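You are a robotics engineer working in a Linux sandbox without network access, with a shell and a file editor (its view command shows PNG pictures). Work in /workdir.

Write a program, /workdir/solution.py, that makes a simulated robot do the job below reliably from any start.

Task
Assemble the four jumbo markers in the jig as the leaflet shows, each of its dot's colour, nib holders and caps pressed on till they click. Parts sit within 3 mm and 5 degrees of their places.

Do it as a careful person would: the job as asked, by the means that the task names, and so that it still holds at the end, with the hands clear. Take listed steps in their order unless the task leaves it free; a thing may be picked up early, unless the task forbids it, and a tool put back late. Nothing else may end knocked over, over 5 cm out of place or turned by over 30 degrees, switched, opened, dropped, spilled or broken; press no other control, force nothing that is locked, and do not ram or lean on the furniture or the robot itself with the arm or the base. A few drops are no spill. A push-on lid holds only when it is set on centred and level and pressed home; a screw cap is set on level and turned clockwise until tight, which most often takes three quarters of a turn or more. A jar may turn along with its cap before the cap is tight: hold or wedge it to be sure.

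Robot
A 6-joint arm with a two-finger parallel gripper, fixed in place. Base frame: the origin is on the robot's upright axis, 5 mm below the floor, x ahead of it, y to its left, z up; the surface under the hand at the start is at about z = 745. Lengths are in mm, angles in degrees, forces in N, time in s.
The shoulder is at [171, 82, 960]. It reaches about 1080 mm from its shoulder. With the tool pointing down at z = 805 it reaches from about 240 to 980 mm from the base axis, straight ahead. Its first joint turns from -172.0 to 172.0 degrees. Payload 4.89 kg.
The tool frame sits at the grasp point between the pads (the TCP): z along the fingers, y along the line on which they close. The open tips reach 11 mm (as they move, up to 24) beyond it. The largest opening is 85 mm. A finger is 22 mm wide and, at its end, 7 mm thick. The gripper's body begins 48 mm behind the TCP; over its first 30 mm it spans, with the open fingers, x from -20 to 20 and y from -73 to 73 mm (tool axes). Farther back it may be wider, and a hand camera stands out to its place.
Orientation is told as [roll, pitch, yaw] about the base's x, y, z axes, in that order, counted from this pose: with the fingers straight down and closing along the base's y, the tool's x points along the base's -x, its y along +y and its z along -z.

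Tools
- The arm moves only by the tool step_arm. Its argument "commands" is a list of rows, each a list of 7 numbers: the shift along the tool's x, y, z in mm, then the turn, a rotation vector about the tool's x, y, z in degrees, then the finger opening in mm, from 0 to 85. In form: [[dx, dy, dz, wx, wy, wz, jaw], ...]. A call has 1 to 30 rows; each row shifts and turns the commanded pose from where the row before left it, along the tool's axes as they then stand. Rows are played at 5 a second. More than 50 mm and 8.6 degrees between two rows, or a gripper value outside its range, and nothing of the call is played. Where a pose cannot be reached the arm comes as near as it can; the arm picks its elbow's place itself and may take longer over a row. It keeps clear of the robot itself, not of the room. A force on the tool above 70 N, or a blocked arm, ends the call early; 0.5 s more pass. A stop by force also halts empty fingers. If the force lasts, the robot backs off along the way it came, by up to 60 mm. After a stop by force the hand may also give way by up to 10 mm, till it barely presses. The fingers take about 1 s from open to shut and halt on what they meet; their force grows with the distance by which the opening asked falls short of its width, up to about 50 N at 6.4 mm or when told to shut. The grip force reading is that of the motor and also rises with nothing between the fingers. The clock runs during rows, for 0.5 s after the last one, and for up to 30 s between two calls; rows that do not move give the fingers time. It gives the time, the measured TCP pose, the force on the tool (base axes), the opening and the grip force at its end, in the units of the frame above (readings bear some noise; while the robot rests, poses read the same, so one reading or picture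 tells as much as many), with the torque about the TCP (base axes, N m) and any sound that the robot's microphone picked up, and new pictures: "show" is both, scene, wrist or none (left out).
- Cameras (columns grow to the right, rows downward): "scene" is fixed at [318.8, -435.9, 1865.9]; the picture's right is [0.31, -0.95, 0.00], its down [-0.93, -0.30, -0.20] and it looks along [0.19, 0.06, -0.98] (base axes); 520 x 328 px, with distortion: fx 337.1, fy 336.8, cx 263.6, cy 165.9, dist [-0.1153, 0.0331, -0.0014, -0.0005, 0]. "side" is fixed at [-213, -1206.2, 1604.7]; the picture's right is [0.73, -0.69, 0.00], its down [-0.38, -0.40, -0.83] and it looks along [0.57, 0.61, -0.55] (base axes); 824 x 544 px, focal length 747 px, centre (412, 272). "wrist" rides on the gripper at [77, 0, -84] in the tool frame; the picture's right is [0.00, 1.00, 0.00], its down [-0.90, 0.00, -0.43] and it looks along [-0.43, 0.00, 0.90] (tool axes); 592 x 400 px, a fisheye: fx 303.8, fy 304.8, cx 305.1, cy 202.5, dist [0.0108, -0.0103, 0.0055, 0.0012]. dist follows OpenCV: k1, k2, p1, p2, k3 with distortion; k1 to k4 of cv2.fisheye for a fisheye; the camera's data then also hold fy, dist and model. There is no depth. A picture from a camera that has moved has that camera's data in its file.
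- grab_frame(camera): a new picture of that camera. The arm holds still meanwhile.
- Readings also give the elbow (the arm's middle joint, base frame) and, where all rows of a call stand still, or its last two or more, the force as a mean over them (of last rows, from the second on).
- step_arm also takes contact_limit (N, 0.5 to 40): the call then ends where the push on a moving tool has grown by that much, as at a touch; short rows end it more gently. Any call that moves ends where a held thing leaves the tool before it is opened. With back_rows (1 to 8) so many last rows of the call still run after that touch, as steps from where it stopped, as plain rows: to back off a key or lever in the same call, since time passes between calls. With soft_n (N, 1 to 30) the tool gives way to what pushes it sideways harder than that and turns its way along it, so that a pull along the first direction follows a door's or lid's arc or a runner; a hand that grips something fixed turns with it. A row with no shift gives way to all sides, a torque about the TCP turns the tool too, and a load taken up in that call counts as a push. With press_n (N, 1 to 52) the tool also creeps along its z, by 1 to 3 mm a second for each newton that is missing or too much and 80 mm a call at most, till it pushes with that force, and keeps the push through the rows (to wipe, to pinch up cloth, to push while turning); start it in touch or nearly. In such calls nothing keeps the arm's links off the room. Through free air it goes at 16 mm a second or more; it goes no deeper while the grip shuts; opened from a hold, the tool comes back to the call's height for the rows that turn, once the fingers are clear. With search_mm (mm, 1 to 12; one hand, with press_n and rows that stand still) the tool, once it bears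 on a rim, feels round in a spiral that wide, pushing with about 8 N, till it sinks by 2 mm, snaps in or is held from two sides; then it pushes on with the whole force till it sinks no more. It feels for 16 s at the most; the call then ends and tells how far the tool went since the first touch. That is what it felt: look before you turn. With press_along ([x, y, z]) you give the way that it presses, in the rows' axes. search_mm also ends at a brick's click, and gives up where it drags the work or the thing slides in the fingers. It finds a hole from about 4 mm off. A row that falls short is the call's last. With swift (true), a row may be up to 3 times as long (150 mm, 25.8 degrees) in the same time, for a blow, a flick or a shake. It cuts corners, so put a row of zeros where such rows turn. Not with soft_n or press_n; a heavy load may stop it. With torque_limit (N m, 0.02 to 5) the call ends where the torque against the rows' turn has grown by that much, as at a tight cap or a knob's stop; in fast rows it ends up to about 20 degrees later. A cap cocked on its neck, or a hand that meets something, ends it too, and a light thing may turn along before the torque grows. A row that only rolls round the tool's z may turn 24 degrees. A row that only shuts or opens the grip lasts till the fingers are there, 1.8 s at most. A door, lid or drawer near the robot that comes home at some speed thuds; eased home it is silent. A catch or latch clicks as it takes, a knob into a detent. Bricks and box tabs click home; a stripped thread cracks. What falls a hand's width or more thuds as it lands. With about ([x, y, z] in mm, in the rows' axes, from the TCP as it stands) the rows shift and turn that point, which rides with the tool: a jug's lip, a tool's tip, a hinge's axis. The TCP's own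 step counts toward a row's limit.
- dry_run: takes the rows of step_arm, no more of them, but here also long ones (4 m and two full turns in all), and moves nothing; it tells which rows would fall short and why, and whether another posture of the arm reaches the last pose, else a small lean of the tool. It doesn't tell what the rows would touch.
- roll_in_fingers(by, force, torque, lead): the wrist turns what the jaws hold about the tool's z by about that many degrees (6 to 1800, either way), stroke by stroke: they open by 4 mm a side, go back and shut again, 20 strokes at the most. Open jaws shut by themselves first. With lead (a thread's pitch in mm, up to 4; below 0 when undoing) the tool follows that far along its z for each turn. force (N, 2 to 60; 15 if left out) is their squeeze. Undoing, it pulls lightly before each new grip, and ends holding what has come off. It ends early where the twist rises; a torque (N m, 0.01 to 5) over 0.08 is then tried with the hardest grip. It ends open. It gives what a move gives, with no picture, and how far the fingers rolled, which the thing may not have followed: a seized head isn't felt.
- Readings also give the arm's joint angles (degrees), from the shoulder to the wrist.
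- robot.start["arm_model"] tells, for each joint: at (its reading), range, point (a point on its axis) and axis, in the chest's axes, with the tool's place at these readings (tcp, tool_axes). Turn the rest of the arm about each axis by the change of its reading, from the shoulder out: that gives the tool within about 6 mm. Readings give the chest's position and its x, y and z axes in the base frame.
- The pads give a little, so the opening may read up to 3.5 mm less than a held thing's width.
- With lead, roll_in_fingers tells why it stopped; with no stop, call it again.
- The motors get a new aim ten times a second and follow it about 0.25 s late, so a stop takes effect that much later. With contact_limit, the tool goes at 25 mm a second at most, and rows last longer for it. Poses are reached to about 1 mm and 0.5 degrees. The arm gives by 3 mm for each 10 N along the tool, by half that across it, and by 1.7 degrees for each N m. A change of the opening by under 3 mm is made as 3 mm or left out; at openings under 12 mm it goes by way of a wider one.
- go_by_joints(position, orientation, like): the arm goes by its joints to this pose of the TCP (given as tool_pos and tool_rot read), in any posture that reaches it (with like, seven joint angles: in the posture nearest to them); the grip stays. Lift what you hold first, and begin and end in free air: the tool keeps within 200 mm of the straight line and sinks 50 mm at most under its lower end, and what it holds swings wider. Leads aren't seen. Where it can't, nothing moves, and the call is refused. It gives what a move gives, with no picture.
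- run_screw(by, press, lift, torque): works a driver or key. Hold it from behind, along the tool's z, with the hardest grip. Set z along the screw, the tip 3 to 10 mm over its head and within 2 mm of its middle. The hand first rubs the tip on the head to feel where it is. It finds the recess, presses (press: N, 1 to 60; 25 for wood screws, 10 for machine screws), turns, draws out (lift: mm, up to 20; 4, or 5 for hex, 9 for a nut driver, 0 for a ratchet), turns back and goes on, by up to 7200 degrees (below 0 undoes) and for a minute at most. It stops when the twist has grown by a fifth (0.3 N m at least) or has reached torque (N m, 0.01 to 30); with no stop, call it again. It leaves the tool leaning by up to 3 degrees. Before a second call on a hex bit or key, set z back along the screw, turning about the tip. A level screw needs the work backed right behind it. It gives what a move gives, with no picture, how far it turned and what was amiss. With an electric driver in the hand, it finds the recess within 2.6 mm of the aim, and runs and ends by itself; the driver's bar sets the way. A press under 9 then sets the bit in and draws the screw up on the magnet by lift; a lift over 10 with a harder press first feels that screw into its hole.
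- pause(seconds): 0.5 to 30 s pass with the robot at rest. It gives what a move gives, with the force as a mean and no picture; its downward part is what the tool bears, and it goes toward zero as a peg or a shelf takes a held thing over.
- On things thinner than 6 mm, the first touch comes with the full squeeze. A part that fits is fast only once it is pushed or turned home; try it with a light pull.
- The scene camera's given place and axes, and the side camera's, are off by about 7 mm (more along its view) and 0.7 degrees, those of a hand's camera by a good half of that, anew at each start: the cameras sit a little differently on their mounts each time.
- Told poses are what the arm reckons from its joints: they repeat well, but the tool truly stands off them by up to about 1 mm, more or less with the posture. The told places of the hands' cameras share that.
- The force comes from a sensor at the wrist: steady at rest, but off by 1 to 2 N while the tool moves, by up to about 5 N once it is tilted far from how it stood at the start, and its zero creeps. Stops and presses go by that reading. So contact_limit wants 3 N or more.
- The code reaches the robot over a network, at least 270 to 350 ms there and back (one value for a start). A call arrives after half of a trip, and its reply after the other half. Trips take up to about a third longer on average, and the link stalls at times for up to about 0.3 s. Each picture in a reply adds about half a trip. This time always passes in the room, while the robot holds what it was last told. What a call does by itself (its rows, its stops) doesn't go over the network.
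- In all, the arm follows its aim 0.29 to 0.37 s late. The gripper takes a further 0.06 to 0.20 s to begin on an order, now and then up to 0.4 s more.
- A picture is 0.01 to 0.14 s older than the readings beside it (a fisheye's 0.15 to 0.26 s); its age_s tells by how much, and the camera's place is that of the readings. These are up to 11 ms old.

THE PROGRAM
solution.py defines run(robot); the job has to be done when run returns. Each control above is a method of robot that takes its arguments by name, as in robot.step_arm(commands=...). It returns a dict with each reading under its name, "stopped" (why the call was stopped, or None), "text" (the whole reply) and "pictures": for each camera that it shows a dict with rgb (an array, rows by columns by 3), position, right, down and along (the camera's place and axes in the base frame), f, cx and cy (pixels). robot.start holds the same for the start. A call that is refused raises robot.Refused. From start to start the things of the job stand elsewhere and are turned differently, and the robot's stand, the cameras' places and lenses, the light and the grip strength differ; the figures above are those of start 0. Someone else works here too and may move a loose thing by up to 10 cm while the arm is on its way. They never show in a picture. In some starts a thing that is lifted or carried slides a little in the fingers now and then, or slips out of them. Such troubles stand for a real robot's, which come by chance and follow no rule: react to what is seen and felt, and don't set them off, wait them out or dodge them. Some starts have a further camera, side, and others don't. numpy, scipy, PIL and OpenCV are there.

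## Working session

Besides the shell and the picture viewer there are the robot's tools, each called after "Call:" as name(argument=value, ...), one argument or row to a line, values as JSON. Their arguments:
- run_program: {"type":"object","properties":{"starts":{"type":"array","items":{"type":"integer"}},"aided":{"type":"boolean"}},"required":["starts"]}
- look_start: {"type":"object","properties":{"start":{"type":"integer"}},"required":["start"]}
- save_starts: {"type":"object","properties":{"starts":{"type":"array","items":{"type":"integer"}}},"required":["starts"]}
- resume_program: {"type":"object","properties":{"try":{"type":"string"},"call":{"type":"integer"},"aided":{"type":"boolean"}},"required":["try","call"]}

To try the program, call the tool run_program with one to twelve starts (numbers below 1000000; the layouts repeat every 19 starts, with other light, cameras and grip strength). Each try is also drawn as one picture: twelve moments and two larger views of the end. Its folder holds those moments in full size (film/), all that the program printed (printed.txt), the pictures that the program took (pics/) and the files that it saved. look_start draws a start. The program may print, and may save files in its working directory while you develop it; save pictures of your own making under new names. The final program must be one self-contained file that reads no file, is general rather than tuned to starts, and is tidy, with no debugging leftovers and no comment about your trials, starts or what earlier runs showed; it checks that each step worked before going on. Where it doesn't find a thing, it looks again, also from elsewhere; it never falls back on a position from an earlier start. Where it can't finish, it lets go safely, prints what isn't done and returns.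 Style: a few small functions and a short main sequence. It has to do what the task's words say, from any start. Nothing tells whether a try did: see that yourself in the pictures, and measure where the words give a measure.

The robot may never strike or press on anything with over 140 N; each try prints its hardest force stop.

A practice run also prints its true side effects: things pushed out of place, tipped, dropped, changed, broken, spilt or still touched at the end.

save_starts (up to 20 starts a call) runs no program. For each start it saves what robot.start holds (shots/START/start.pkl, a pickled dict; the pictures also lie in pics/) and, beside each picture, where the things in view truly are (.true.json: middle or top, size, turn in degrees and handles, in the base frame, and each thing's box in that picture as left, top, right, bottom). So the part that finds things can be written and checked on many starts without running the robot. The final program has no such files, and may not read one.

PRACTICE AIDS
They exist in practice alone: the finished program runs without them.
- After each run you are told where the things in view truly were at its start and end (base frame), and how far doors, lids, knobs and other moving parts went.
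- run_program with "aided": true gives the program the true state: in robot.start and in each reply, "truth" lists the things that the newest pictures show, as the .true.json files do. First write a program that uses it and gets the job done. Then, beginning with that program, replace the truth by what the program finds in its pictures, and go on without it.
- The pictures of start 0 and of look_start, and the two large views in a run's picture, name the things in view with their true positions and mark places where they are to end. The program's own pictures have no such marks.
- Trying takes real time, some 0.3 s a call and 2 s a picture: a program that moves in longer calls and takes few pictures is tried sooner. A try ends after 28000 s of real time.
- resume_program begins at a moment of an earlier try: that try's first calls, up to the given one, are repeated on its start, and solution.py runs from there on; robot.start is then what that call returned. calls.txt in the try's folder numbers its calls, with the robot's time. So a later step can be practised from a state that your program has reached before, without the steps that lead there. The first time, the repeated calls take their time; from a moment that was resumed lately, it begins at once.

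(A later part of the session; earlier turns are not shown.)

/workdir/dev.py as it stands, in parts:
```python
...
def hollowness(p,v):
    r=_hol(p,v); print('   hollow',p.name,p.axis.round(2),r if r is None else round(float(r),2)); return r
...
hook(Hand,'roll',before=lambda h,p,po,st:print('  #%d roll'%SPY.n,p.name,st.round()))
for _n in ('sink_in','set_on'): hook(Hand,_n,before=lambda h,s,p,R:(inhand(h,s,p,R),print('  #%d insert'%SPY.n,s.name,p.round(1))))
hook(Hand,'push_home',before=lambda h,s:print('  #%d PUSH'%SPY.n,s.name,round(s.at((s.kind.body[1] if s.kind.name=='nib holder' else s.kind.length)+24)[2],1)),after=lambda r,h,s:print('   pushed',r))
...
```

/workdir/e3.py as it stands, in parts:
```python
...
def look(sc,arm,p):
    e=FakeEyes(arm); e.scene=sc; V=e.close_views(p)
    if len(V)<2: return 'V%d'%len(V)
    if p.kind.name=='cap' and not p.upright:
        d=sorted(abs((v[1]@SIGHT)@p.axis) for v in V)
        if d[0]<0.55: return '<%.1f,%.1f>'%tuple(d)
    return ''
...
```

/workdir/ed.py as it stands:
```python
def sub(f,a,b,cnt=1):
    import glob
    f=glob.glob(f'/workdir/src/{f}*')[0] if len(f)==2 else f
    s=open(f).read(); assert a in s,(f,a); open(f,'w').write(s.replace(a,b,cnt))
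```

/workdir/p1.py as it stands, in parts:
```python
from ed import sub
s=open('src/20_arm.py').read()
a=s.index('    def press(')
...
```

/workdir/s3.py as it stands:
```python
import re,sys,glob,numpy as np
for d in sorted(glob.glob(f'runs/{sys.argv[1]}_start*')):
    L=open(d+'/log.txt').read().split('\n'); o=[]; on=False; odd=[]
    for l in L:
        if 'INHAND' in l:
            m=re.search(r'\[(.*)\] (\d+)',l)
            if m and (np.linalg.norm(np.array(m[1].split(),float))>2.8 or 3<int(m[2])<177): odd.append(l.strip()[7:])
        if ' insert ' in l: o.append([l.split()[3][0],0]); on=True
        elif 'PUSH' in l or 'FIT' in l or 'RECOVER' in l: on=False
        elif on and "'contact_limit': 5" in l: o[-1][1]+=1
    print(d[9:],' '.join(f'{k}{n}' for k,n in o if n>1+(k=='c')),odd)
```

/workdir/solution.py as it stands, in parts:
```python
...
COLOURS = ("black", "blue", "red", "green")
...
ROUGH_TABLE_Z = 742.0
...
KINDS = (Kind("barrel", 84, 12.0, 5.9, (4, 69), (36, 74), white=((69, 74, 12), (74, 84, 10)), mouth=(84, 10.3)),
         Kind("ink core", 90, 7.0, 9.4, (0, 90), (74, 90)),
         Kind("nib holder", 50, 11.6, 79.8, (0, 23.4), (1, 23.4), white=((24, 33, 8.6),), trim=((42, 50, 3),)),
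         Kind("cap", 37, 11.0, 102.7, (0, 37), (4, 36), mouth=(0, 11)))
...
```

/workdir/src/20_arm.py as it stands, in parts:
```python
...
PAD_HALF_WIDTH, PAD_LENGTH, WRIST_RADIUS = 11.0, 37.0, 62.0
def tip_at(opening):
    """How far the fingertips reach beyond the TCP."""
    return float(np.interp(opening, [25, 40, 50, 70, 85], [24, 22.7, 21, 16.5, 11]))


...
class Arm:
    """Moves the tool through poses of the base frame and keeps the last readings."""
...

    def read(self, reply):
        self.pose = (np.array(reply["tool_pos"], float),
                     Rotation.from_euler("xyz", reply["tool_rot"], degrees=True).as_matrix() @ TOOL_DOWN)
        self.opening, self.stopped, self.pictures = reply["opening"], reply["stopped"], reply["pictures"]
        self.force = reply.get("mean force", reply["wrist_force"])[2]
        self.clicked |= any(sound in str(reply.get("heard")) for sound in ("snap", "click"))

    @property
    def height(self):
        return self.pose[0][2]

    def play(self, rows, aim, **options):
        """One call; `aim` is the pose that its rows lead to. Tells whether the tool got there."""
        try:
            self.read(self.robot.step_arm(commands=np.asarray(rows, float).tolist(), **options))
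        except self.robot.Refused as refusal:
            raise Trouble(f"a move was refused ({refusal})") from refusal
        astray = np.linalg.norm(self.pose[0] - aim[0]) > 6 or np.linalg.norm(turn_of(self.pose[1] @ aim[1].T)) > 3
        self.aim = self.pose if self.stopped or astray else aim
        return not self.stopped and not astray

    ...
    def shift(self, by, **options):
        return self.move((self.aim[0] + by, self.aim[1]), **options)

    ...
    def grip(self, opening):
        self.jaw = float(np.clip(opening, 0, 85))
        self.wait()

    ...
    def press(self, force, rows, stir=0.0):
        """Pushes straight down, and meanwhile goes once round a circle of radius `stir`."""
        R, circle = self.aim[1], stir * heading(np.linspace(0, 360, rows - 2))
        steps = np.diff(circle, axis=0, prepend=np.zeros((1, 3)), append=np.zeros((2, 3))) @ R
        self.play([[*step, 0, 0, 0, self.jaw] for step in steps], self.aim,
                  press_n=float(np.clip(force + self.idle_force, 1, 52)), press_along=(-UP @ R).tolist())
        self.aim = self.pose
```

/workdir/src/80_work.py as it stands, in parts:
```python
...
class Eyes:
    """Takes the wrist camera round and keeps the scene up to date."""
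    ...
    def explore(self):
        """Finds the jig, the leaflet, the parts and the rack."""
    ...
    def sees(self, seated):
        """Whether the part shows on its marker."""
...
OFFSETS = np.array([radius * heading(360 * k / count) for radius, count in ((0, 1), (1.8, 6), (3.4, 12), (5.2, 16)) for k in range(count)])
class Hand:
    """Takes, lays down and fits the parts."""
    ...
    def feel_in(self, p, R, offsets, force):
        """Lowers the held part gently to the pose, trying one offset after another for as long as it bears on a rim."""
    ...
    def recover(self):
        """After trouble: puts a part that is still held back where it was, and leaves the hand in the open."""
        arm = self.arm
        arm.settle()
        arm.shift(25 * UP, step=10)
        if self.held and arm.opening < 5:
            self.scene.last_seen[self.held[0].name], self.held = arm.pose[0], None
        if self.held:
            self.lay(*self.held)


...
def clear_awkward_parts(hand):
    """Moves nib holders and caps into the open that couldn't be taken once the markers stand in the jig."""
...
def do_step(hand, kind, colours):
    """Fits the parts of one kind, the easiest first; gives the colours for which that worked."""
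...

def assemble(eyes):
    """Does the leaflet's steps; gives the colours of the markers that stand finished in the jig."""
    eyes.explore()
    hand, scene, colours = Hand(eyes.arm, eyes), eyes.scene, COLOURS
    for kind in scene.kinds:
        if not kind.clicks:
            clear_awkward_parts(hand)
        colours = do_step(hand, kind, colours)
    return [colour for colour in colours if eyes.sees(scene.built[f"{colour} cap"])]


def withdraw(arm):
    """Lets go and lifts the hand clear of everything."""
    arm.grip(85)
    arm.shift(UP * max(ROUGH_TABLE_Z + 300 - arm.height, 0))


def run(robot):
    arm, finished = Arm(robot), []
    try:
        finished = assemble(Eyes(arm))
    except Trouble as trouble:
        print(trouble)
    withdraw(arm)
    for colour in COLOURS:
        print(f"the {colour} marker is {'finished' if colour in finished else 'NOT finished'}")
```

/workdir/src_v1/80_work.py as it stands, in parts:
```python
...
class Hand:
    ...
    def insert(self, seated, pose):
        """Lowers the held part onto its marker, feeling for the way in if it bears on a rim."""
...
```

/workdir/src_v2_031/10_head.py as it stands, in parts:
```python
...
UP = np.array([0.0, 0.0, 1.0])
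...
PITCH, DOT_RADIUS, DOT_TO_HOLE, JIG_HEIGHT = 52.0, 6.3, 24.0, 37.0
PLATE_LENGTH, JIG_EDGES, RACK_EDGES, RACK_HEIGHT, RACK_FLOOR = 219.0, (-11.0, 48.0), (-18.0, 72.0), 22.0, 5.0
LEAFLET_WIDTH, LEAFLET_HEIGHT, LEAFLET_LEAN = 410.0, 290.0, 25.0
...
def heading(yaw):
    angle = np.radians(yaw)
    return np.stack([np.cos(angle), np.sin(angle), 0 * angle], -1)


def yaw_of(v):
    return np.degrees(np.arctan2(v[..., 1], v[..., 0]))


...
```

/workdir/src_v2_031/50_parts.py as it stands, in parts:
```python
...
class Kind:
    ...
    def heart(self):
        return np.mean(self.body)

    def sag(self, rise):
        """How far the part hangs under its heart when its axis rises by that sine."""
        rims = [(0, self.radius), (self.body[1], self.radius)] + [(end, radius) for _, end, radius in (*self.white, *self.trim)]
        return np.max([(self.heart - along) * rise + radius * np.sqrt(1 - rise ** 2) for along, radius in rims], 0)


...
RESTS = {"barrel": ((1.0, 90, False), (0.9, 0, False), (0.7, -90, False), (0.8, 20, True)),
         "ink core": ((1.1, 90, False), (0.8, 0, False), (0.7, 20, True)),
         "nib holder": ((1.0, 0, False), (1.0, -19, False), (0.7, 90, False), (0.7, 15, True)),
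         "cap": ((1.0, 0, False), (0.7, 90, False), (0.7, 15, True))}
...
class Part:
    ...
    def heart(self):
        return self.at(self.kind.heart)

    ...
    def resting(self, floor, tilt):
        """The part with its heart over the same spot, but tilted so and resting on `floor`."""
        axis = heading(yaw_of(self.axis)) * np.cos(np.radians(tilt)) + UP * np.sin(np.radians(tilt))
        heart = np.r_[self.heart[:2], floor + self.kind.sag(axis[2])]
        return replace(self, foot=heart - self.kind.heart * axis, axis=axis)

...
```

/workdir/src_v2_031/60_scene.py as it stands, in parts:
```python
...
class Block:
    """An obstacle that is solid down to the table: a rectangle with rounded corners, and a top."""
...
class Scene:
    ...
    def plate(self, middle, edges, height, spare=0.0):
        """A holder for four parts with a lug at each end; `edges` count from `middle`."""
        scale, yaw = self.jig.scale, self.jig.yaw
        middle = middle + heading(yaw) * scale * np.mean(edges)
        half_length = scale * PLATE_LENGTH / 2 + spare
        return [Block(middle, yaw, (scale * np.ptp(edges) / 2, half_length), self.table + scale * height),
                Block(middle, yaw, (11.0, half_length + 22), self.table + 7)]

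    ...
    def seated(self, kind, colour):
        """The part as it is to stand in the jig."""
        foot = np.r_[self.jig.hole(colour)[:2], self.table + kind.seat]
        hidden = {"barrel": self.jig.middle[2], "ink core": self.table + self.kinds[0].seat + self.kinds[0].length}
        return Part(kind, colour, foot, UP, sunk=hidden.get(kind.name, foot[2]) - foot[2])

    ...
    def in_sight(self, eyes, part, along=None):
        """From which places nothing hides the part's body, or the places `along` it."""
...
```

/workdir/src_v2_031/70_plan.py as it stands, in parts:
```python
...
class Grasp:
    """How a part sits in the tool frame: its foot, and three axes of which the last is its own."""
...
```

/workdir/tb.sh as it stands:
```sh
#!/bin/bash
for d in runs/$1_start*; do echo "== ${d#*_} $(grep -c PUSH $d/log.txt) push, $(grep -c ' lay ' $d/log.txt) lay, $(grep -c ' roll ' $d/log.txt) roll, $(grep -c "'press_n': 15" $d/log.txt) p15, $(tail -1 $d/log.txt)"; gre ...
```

```bash
cd /workdir && python3 s3.py 031; python3 s3.py 030; ./tb.sh 031; for r in 032_start56 033_start45 034_start49 035_start56 036_start15; do echo == $r; cat runs/$r/log.txt | cut -c1-700; done
```

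```text
start13 n2 n2 n2 []
start40 b5 n2 []
start41 n5 []
start42 b4 b4 i3 n19 ['red barrel [ 2.1 -0.2  2.5] 0', 'black nib holder [ 0.1 -0.2 -3.3] 5', 'black cap [ 0.5 -0.2  1.3] 7']
start43 n2 n2 n2 []
start44 n8 n2 []
start45 n2 n20 []
start46 b4 []
start47 b4 n2 ['red cap [ 0.3 -0.3  0. ] 4']
start48 i2 i4 []
start49 b5 i2 n20 []
start56 b35 b5 n2 []
start1 b2 n5 n2 []
start11 b35 b4 b35 b5 n2 n3 c7 c7 []
start13 b35 b35 i2 n20 []
start14 i4 i3 n2 []
start16 b35 b4 b3 i2 i2 i5 n2 n2 []
start18 b35 b35 b5 b35 b7 n2 n2 n54 n20 []
start5 b5 b5 i4 n18 []
start6 b2 n2 n2 []
start8 b35 b35 b35 b4 n2 n20 n2 []
== start13 8 push, 2 lay, 0 roll, 2 p15, END calls 474 pics 109 clock 1156.6 real 821 cpu 74
the black barrel may have been moved;
== start40 8 push, 2 lay, 0 roll, 2 p15, END calls 485 pics 109 clock 1166.8 real 843 cpu 69

== start41 8 push, 3 lay, 0 roll, 0 p15, END calls 505 pics 116 clock 1266.2 real 887 cpu 73

== start42 5 push, 1 lay, 0 roll, 0 p15, END calls 510 pics 105 clock 1241.3 real 889 cpu 63

== start43 8 push, 0 lay, 0 roll, 0 p15, END calls 441 pics 103 clock 1107.5 real 796 cpu 64
the black nib holder may have been moved;#289 SEARCH black nib holder;
== start44 4 push, 1 lay, 0 roll, 0 p15, END calls 482 pics 121 clock 1223.0 real 880 cpu 84
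the black nib holder may have been moved;#351 SEARCH black nib holder;
== start45 6 push, 2 lay, 1 roll, 0 p15, END calls 538 pics 119 clock 1357.8 real 941 cpu 73
the red cap may have been moved;#494 SEARCH red cap;
== start46 8 push, 0 lay, 0 roll, 0 p15, END calls 444 pics 102 clock 1093.1 real 763 cpu 63
the black barrel may have been moved;
== start47 6 push, 1 lay, 1 roll, 1 p15, END calls 476 pics 116 clock 1225.9 real 856 cpu 70
a move was cut short (stopped in row 15: the held thing left the tool; the commanded pose ;#93 SEARCH black barrel;
== start48 8 push, 0 lay, 1 roll, 0 p15, END calls 450 pics 103 clock 1107.4 real 787 cpu 67

== start49 6 push, 0 lay, 0 roll, 0 p15, END calls 503 pics 109 clock 1223.3 real 868 cpu 62
the green nib holder may have been moved;#363 SEARCH green nib holder;
== start56 8 push, 2 lay, 0 roll, 2 p15, END calls 605 pics 114 clock 1493.9 real 1009 cpu 70
the blue barrel doesn't go in;the red cap may have been moved;#547 SEARCH red cap;
== 032_start56
0 False 30.3 30.0 [-2.9, 0.9, 9.5] 
0 False 30.3 29.7 [-4.2, 0.0, 10.2] 
0 True 21.2 21.2 [0.3, 0.1, 0.3] 
1.3 False 30.4 30.3 [-1.0, 0.7, 6.8] 
1.3 False 28.5 19.8 [-0.7, -2.6, 1.5] 
1.3 True 23.4 23.4 [0.3, 0.7, 0.4] 
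0 False 30.5 30.5 [-1.2, 0.7, 7.9] 
0 False 29.0 17.3 [-0.6, -2.8, 2.2] 
0 False 28.4 3.5 [0.3, 0.4, -0.1] 
1.3 False 30.6 30.5 [-1.0, 1.4, 10.3] 
1.3 False 29.9 21.9 [-0.5, -2.5, 1.8] 
1.3 False 28.8 14.4 [0.9, -1.9, 1.0] 
0 False 30.6 30.6 [-0.6, -0.5, 9.2] 
0 False 29.9 29.0 [-1.6, -1.9, 7.6] 
0 False 28.2 9.8 [1.1, -3.3, 2.1] 
1.3 False 29.6 21.6 [-2.9, -1.8, 3.0] 
1.3 False 30.6 30.6 [-1.2, 0.1, 8.2] 
1.3 True 21.5 21.5 [1.1, -0.5, 0.1] 
== 033_start45
0 False 10.2 9.7 [1.0, -1.2, 13.3] [('barrel', [649.0, -159.0, 790.0], 0), ('core', [650.0, -159.0, 797.0], 0), ('holder', [650.0, -158.0, 860.0], 0)]
1.3 False 10.2 9.7 [-0.2, -1.3, 11.5] [('barrel', [649.0, -159.0, 790.0], 0), ('core', [650.0, -159.0, 797.0], 0), ('holder', [649.0, -159.0, 860.0], 0)]
2.5 False 9.9 9.4 [0.0, -1.8, 11.6] [('barrel', [649.0, -159.0, 790.0], 1), ('core', [650.0, -159.0, 797.0], 1), ('holder', [649.0, -159.0, 860.0], 0)]
0 False 10.2 9.7 [0.1, -0.6, 14.5] [('barrel', [649.0, -158.0, 790.0], 0), ('core', [650.0, -158.0, 797.0], 0), ('holder', [650.0, -158.0, 860.0], 0)]
1.3 False 10.2 9.7 [-1.9, -1.6, 13.6] [('barrel', [650.0, -159.0, 790.0], 1), ('core', [650.0, -159.0, 797.0], 1), ('holder', [650.0, -160.0, 860.0], 1)]
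2.5 False 10.6 9.7 [-1.3, -1.9, 13.9] [('barrel', [649.0, -159.0, 790.0], 0), ('core', [650.0, -159.0, 797.0], 0), ('holder', [650.0, -159.0, 860.0], 0)]
== 034_start49
0 False 6.0 -0.4 [-2.3, 1.6, 12.6] [('barrel', [643.0, -333.0, 782.0], 0), ('core', [643.0, -333.0, 790.0], 0), ('holder', [643.0, -333.0, 844.0], 1)]
== 035_start56
9 2.5: (2.0,0.3) -2.5>-10.8; (2.9,2.2) -1.7>-1.7; (0.2,2.6) -1.6>-1.6; (-2.1,1.8) -1.5>-1.6; (-2.6,0.7) -1.9>-1.9; (-1.5,-1.5) -2.9>-16.9; (-0.8,-2.5) -1.8>-3.3; (0.9,-2.0) -2.8>-15.4; [('barrel', [570.0, -165.0, 834.0], 1)] [ 570.  -164.8  853.4]
6 2.5: (1.9,-0.9) -2.9>-6.8; (2.9,1.0) -1.7>-3.6; (1.7,3.4) -1.7>-1.9; (-2.3,1.9) -1.6>-1.6; (-2.6,1.1) -1.6>-1.7; (-1.7,-0.6) -2.1>-11.0; (-1.3,-2.8) -1.8>-3.5; (0.3,-1.8) -2.8>-10.7; [('barrel', [570.0, -165.0, 834.0], 1)] [ 570.3 -165.   853.7]
6 3.2: (1.2,-0.6) -3.8>-9.3; (1.8,1.4) -1.9>-6.4; (0.6,3.4) -1.8>-2.7; (-1.4,3.9) -1.9>-1.8; (-3.1,1.6) -1.8>-5.1; (-4.1,-0.2) -2.0>-1.7; (-0.4,-1.1) -10.6>-18.4; (0.7,-1.5) -4.0>-12.3; [('barrel', [570.0, -163.0, 834.0], 0)] [ 570.2 -163.8  854.3]
== 036_start15
9 2.5: (1.9,0.1) -0.5>-0.6; (1.5,2.0) -0.8>-1.1; (0.3,2.5) -1.0>-1.2; (-1.7,2.9) -1.3>-1.6; (-2.7,0.3) -1.3>-1.6; (-1.7,-1.8) -1.4>-1.8; (-0.7,-2.2) -1.8>-2.2; (0.3,-1.5) -2.2>-2.5; [('barrel', [594.0, -291.0, 798.0], 0), ('core', [590.0, -289.0, 892.0], 10)] [ 594.5 -291.5  945.2]
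6 2.5: (1.9,0.1) -2.4>-2.6; (0.9,1.9) -2.3>-2.6; free; free; free; free; (-0.6,-2.2) -3.1>-15.3; free; [('barrel', [593.0, -291.0, 798.0], 0), ('core', [589.0, -289.0, 897.0], 15)] [ 595.5 -292.   949.5]
6 3.2: free; free; free; free; free; free; free; free; [('barrel', [593.0, -291.0, 798.0], 0), ('core', [588.0, -288.0, 897.0], 15)] [ 594.9 -291.9  949.7]
```

```bash
cd /workdir && cat ed.py build.sh && cat > /tmp/e.py <<'EOF'
import sys; sys.path.insert(0,'/workdir')
from ed import sub
sub('80','''    def feel_in(self, p, R, offsets, force):
        """Lowers the held part gently to the pose, trying one offset after another for as long as it bears on a rim."""''','''    def feel_in(self, p, R, offsets, force, stir=0.0):
        """Lowers the held part gently to the pose, trying one offset after another while it bears on a rim."""''')
sub('80','arm.press(force, 11, stir=1.3)','arm.press(force, 11 if stir else 6, stir)')
sub('80','''        arm = self.arm
        if not self.feel_in(p + (seated.sunk - 5) * UP, R, OFFSETS, 9):''','''        arm = self.arm
        force, stir = (9, 2.5) if seated.kind.name == "barrel" else (7, 0)      # a thin core would pivot in the fingers
        if not self.feel_in(p + (seated.sunk - 5) * UP, R, OFFSETS, force, stir):''')
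sub('50','(0, 90), (74, 90))','(0, 90), (66, 90))')
sub('70','''    """Grasps across the part, by the angle between the tool and the part's axis."""
    tip, side = tip_at(2 * kind.radius), np.array([0.0, 1.0, 0.0])
''','''    """Grasps across the part, by the angle between the tool and the part's axis.

    The best have a long line of contact, and pads that don't reach beyond the part's foot.
    """
    tip, side, places = tip_at(2 * kind.radius), np.array([0.0, 1.0, 0.0]), np.arange(-20, kind.hold[1])
''')
sub('70','''            x, _, z = (foot + np.arange(*kind.hold)[:, None] * axis).T
            contact = np.sum((np.abs(x) < PAD_HALF_WIDTH) & (z < tip) & (z > tip - PAD_LENGTH))
            if contact >= 9:
                cost = 0.4 * max(0, min(20, np.ptp(kind.hold) - 3) - contact) + min(PAD_HALF_WIDTH - bite, 5)
                yield Grasp(foot, np.c_[side, np.cross(axis, side), axis], 2 * kind.radius, cost)''','''            x, _, z = (foot + places[:, None] * axis).T
            padded = places[(np.abs(x) < PAD_HALF_WIDTH) & (z < tip) & (z > tip - PAD_LENGTH)]
            contact, overhang = np.sum(padded >= kind.hold[0]), np.sum(padded < -3)
            if contact >= 9:
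                cost = 0.4 * max(0, min(20, np.ptp(kind.hold) - 3) - contact) + min(PAD_HALF_WIDTH - bite, 5)
                yield Grasp(foot, np.c_[side, np.cross(axis, side), axis], 2 * kind.radius, cost + overhang)''')
EOF
python3 /tmp/e.py && ./build.sh && sed -i 's/V=e.close_views(p)/V=e.close_views(p,p.kind.name=="cap")/' e3.py && export OMP_NUM_THREADS=1 OPENBLAS_NUM_THREADS=1 && (python3 e3.py 0 1 2 3 4 5 6 7 8 9 > /tmp/a.txt 2>&1 & python3 e3.py 10 11 12 13 14 15 16 17 18 > /tmp/b.txt 2>&1; wait; cat /tmp/a.txt /tmp/b.txt)
```

```text
def sub(f,a,b,cnt=1):
    import glob
    f=glob.glob(f'/workdir/src/{f}*')[0] if len(f)==2 else f
    s=open(f).read(); assert a in s,(f,a); open(f,'w').write(s.replace(a,b,cnt))
cd /workdir; cat src/*.py > solution.py; if [ -n "$1" ]; then cat $1.py >> solution.py; fi
 0 [nSEND(32)>][nSN(44)>]| 0(0) 0(0) 0(0) 0(0) | 0(0) 0(0) 0(0) 0(0) | 52(9) 52(10) 66(13) 60(13) | 60(12) 60(13) <0.3,0.8>66(15) 60(13)  17s rows 1480
 1 [nS105(2)>][nS75(2)>]| 0(0) 0(0) 15(1) 0(1) | 0(0) 0(0) 0(0) 0(0) | 52(10) 66(13) 52(10) 60(28) | 60(11) 66(14) 66(13) 66(25)  18s rows 1430
 2 [nS90(0)>][nS105(1)>]| 0(0) 0(0) 0(0) 0(0) | 0(0) 0(0) 0(0) 0(0) | 52(6) 45(7) 45(6) 66(22) | 66(11) 66(14) 66(14) 66(13)  19s rows 1462
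 3 [cS90(2)>][cS90(2)>][nS90(0)>]| 0(0) 0(0) 0(0) 60(10) | 0(0) 0(0) 0(0) 0(0) | 45(6) 60(9) 37(7) 60(9) | 60(10) 66(10) 37(9) 37(10)  23s rows 1602
 4 [nS90(2)>]| 0(0) 0(0) 60(13) 0(0) | 0(0) 0(0) 0(0) 0(0) | 66(14) 60(13) 60(14) 60(11) | 66(15) 60(13) 60(15) 66(15)  18s rows 1442
 5 | 0(0) 0(0) 0(0) 0(0) | 0(0) 0(0) 0(0) 0(0) | 66(13) 60(11) 60(13) 60(11) | 60(12) 45(40) 60(15) 60(13)  16s rows 1305
 6 [nS90(0)>]| 0(0) 0(1) 15(1) 0(0) | 15(1) 0(0) 15(1) 0(0) | 66(11) 45(6) 60(9) 60(8) | 66(24) 66(13) 66(23) 66(12)  18s rows 1360
 7 [nR11S105(20)>]| 0(0) 0(0) 0(0) 0(0) | 0(0) 0(0) 0(0) 0(0) | 60(8) 66(8) 66(10) 66(10) | 60(12) 60(12) 60(12) 60(11)  20s rows 1385
 8 | 0(0) 0(0) 0(0) 0(0) | 0(0) 0(0) 0(0) 0(0) | 60(12) 66(14) 66(14) 60(12) | 66(26) 66(12) 60(12) 60(13)  15s rows 1306
 9 [cR8SEND(29)>][cSEND(32)>][nSN(31)>]| 0(0) 0(0) 0(0) 0(0) | 0(0) 0(0) 0(0) 0(0) | 60(9) 52(7) 66(11) 60(10) | 30(10) 60(10) 66(12) 60(12)  21s rows 1682
10 [nR11S120(30)>]| 0(0) 0(0) 0(0) 0(0) | 0(0) 0(0) 0(0) 0(0) | 52(10) 52(10) 66(14) 52(12) | 66(14) 60(13) 66(14) 66(15)  18s rows 1454
11 | 0(0) 30(3) 0(0) 0(0) | 0(0) 0(0) 0(0) 0(0) | 66(32) 52(7) 66(9) 66(22) | 60(12) 52(10) 60(10) 66(22)  15s rows 1288
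12 [c<0.5,0.8>S90(2)>][nS90(1)>][nSEND(34)>]| 0(0) 0(0) 0(0) 0(0) | 0(0) 0(0) 0(0) 0(0) | 45(8) 66(10) 66(12) 66(10) | 60(10) 60(11) 60(12) 60(14)  20s rows 1541
13 [cS105(16)>][c<0.5,0.8>S90(2)>]| 0(0) 0(0) 0(0) 0(0) | 0(0) 0(0) 0(0) 0(0) | 60(9) 60(10) 60(10) 60(11) | 60(10) 60(12) 30(10) 60(12)  22s rows 1422
14 [cS90(3)>]| 0(0) 0(0) 0(0) 0(0) | 0(0) 0(0) 0(0) 0(0) | 52(10) 60(11) 60(12) 45(39) | <0.4,0.8>30(11) 60(15) 60(14) 60(12)  19s rows 1292
15 [nSN(27)>]| 0(0) 45(6) 0(0) 0(0) | 0(0) 0(0) 0(0) 0(0) | 60(13) 66(14) 60(14) 60(11) | 60(13) <0.3,0.8>66(15) <0.5,0.8>66(15) 66(29)  17s rows 1366
16 [nS105(2)>][nS105(2)>]| 0(0) 0(0) 0(0) 0(0) | 0(0) 0(0) 0(0) 0(0) | 66(12) 60(11) 60(10) 52(10) | <0.5,0.8>60(11) 60(13) 60(13) 60(14)  19s rows 1462
17 [c<0.2,0.8>S90(2)>][nS90(2)>][nS90(2)>][nS90(1)>]| 0(0) 0(0) 0(0) 0(0) | 0(0) 0(0) 0(0) 0(0) | 45(9) 66(11) 66(16) 45(9) | 60(11) 60(10) 66(14) <0.5,0.8>66(39)  20s rows 1597
18 | 0(0) 0(0) 0(0) 0(0) | 0(0) 0(0) 0(0) 0(0) | 52(9) 60(9) 45(8) 66(8) | 66(15) 60(12) 66(21) 52(16)  17s rows 1282
```

```bash
cd /workdir && cat > /tmp/e.py <<'EOF'
import sys; sys.path.insert(0,'/workdir')
from ed import sub
s=open('src/80_work.py').read()
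i=s.index('def assemble(eyes):')
s=s[:i]+'''def assemble(eyes):
    """Does the leaflet's steps in their order, and has a last look at each marker."""
    eyes.explore()
    hand, scene, colours = Hand(eyes.arm, eyes), eyes.scene, COLOURS
    for kind in scene.kinds:
        if not kind.clicks:
            clear_awkward_parts(hand)
        colours = do_step(hand, kind, colours)
    for cap in [scene.built[f"{colour} cap"] for colour in colours]:
        if not eyes.sees(cap):
            del scene.built[cap.name]


def withdraw(arm):
    """Sets down what is still held, lets go and lifts the hand clear of everything."""
    if arm.holding:
        arm.shift(UP * (ROUGH_TABLE_Z - arm.height), contact_limit=5)
        arm.grip(arm.opening + 14)
    arm.shift(UP * max(ROUGH_TABLE_Z + 300 - arm.height, 0))
    arm.grip(85)


def report(scene):
    names = [f"{colour} {kind.name}" for kind in KINDS for colour in COLOURS]
    undone = [name for name in names if not (scene and name in scene.built)]
    print("not fitted: " + ", ".join(undone) if undone else "all four markers are finished")


def run(robot):
    eyes = Eyes(Arm(robot))
    try:
        assemble(eyes)
    except Trouble as trouble:
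        print(trouble)
    finally:
        withdraw(eyes.arm)
        report(eyes.scene)
'''
open('src/80_work.py','w').write(s)
sub('20','''    def play(self, rows''','''    @property
    def holding(self):
        return self.jaw == 0 and self.opening > 5

    def play(self, rows''')
sub('80','if self.held and arm.opening < 5:','if self.held and not arm.holding:')
s=open('src/20_arm.py').read().rstrip('\n')+'\n'
open('src/20_arm.py','w').write(s)
s=open('src/30_view.py').read().lstrip('\n')
open('src/30_view.py','w').write('\n\n'+s)
EOF
python3 /tmp/e.py && ./build.sh && awk 'length>120{print FILENAME":"FNR": "$0}' src/*.py; python3 -m pyflakes solution.py 2>&1 | head; python3 -m pycodestyle --max-line-length=120 solution.py 2>&1 | head; sed -i 's/grep -v "is finished"/grep -v "are finished"/; s/\^neither/^neither|^not fitted/' tb.sh
```

```text
src/50_parts.py:31:         rims = [(0, self.radius), (self.body[1], self.radius)] + [(end, radius) for _, end, radius in (*self.white, *self.trim)]
src/50_parts.py:85:         return [self.resting(floor, tilt) for odds, tilt, _ in RESTS[self.kind.name] if odds == 1 and tilt < 90] or [self]
src/50_parts.py:154:     start = [*guess.heart[:2], max(guess.heart[2] - kind.sag(rise) - floor, 0), yaw_of(guess.axis), np.degrees(np.arcsin(rise))]
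src/60_scene.py:51:     return [Block(edge + heading(yaw) * (depth / 2 - 3), yaw, (depth / 2, half_width), jig.table + LEAFLET_HEIGHT / 2, slope=slope),
src/60_scene.py:108:         self.plates += self.plate(middle, RACK_EDGES, RACK_HEIGHT, max(3 * PITCH * self.jig.scale - np.ptp(left), 0) / 2)
src/60_scene.py:165:         darks = [hollowness(way, itertools.compress(views, self.in_sight(eyes, way, way.kind.mouth[:1]))) for way in ways]
src/80_work.py:137: OFFSETS = np.array([radius * heading(360 * k / count) for radius, count in ((0, 1), (1.8, 6), (3.4, 12), (5.2, 16)) for k in range(count)])
src/80_work.py:278:         opening, shoulder = (2 * kind.white[0][2] + 1.5, kind.body[1]) if kind.name == "nib holder" else (0, kind.length)
python3.13: No module named pyflakes
python3.13: No module named pycodestyle
```

```bash
cd /workdir && cat > /tmp/e.py <<'EOF'
import sys; sys.path.insert(0,'/workdir')
from ed import sub
sub('50','''        rims = [(0, self.radius), (self.body[1], self.radius)] + [(end, radius) for _, end, radius in (*self.white, *self.trim)]
''','''        rims = [(0, self.radius), (self.body[1], self.radius)]
        rims += [(end, radius) for _, end, radius in (*self.white, *self.trim)]
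''')
sub('50','''        return [self.resting(floor, tilt) for odds, tilt, _ in RESTS[self.kind.name] if odds == 1 and tilt < 90] or [self]
''','''        tilts = [tilt for odds, tilt, _ in RESTS[self.kind.name] if odds == 1 and tilt < 90]
        return [self.resting(floor, tilt) for tilt in tilts] or [self]
''')
sub('50','''    start = [*guess.heart[:2], max(guess.heart[2] - kind.sag(rise) - floor, 0), yaw_of(guess.axis), np.degrees(np.arcsin(rise))]
''','''    height = max(guess.heart[2] - kind.sag(rise) - floor, 0)
    start = [*guess.heart[:2], height, yaw_of(guess.axis), np.degrees(np.arcsin(rise))]
''')
sub('60','''    depth = LEAFLET_HEIGHT / slope
    return [Block(edge + heading(yaw) * (depth / 2 - 3), yaw, (depth / 2, half_width), jig.table + LEAFLET_HEIGHT / 2, slope=slope),
            Block(edge + heading(yaw) * (depth + 77), yaw, (80, half_width), jig.table + LEAFLET_HEIGHT)]
''','''    depth, halfway = LEAFLET_HEIGHT / slope, jig.table + LEAFLET_HEIGHT / 2
    return [Block(edge + heading(yaw) * (depth / 2 - 3), yaw, (depth / 2, half_width), halfway, slope=slope),
            Block(edge + heading(yaw) * (depth + 77), yaw, (80, half_width), jig.table + LEAFLET_HEIGHT)]
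''')
sub('60','''        self.plates += self.plate(middle, RACK_EDGES, RACK_HEIGHT, max(3 * PITCH * self.jig.scale - np.ptp(left), 0) / 2)
''','''        unseen = max(3 * PITCH * self.jig.scale - np.ptp(left), 0)
        self.plates += self.plate(middle, RACK_EDGES, RACK_HEIGHT, unseen / 2)
''')
sub('60','''        darks = [hollowness(way, itertools.compress(views, self.in_sight(eyes, way, way.kind.mouth[:1]))) for way in ways]
''','''        darks = [hollowness(way, itertools.compress(views, self.in_sight(eyes, way, way.kind.mouth[:1])))
                 for way in ways]
''')
sub('80','''OFFSETS = np.array([radius * heading(360 * k / count) for radius, count in ((0, 1), (1.8, 6), (3.4, 12), (5.2, 16)) for k in range(count)])
''','''RINGS = ((0, 1), (1.8, 6), (3.4, 12), (5.2, 16))
OFFSETS = np.array([radius * heading(360 * k / count) for radius, count in RINGS for k in range(count)])
''')
sub('80','''        opening, shoulder = (2 * kind.white[0][2] + 1.5, kind.body[1]) if kind.name == "nib holder" else (0, kind.length)
''','''        astride = kind.name == "nib holder"       # the fingertips stand beside its neck, to spare the nib
        opening, shoulder = (2 * kind.white[0][2] + 1.5, kind.body[1]) if astride else (0, kind.length)
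''')
EOF
python3 /tmp/e.py && sed -i 's/before=lambda h,s,p,R:(inhand(h,s,p,R),print/before=lambda h,s,p,R:(SPY.truth and inhand(h,s,p,R),print/' dev.py && ./build.sh dev && python3 -c "import solution" && echo ok; df -h /workdir | tail -1; du -sh runs
```

```text
ok
/dev/vda        252G  3.5G   78G   5% /
2.0G	runs
```

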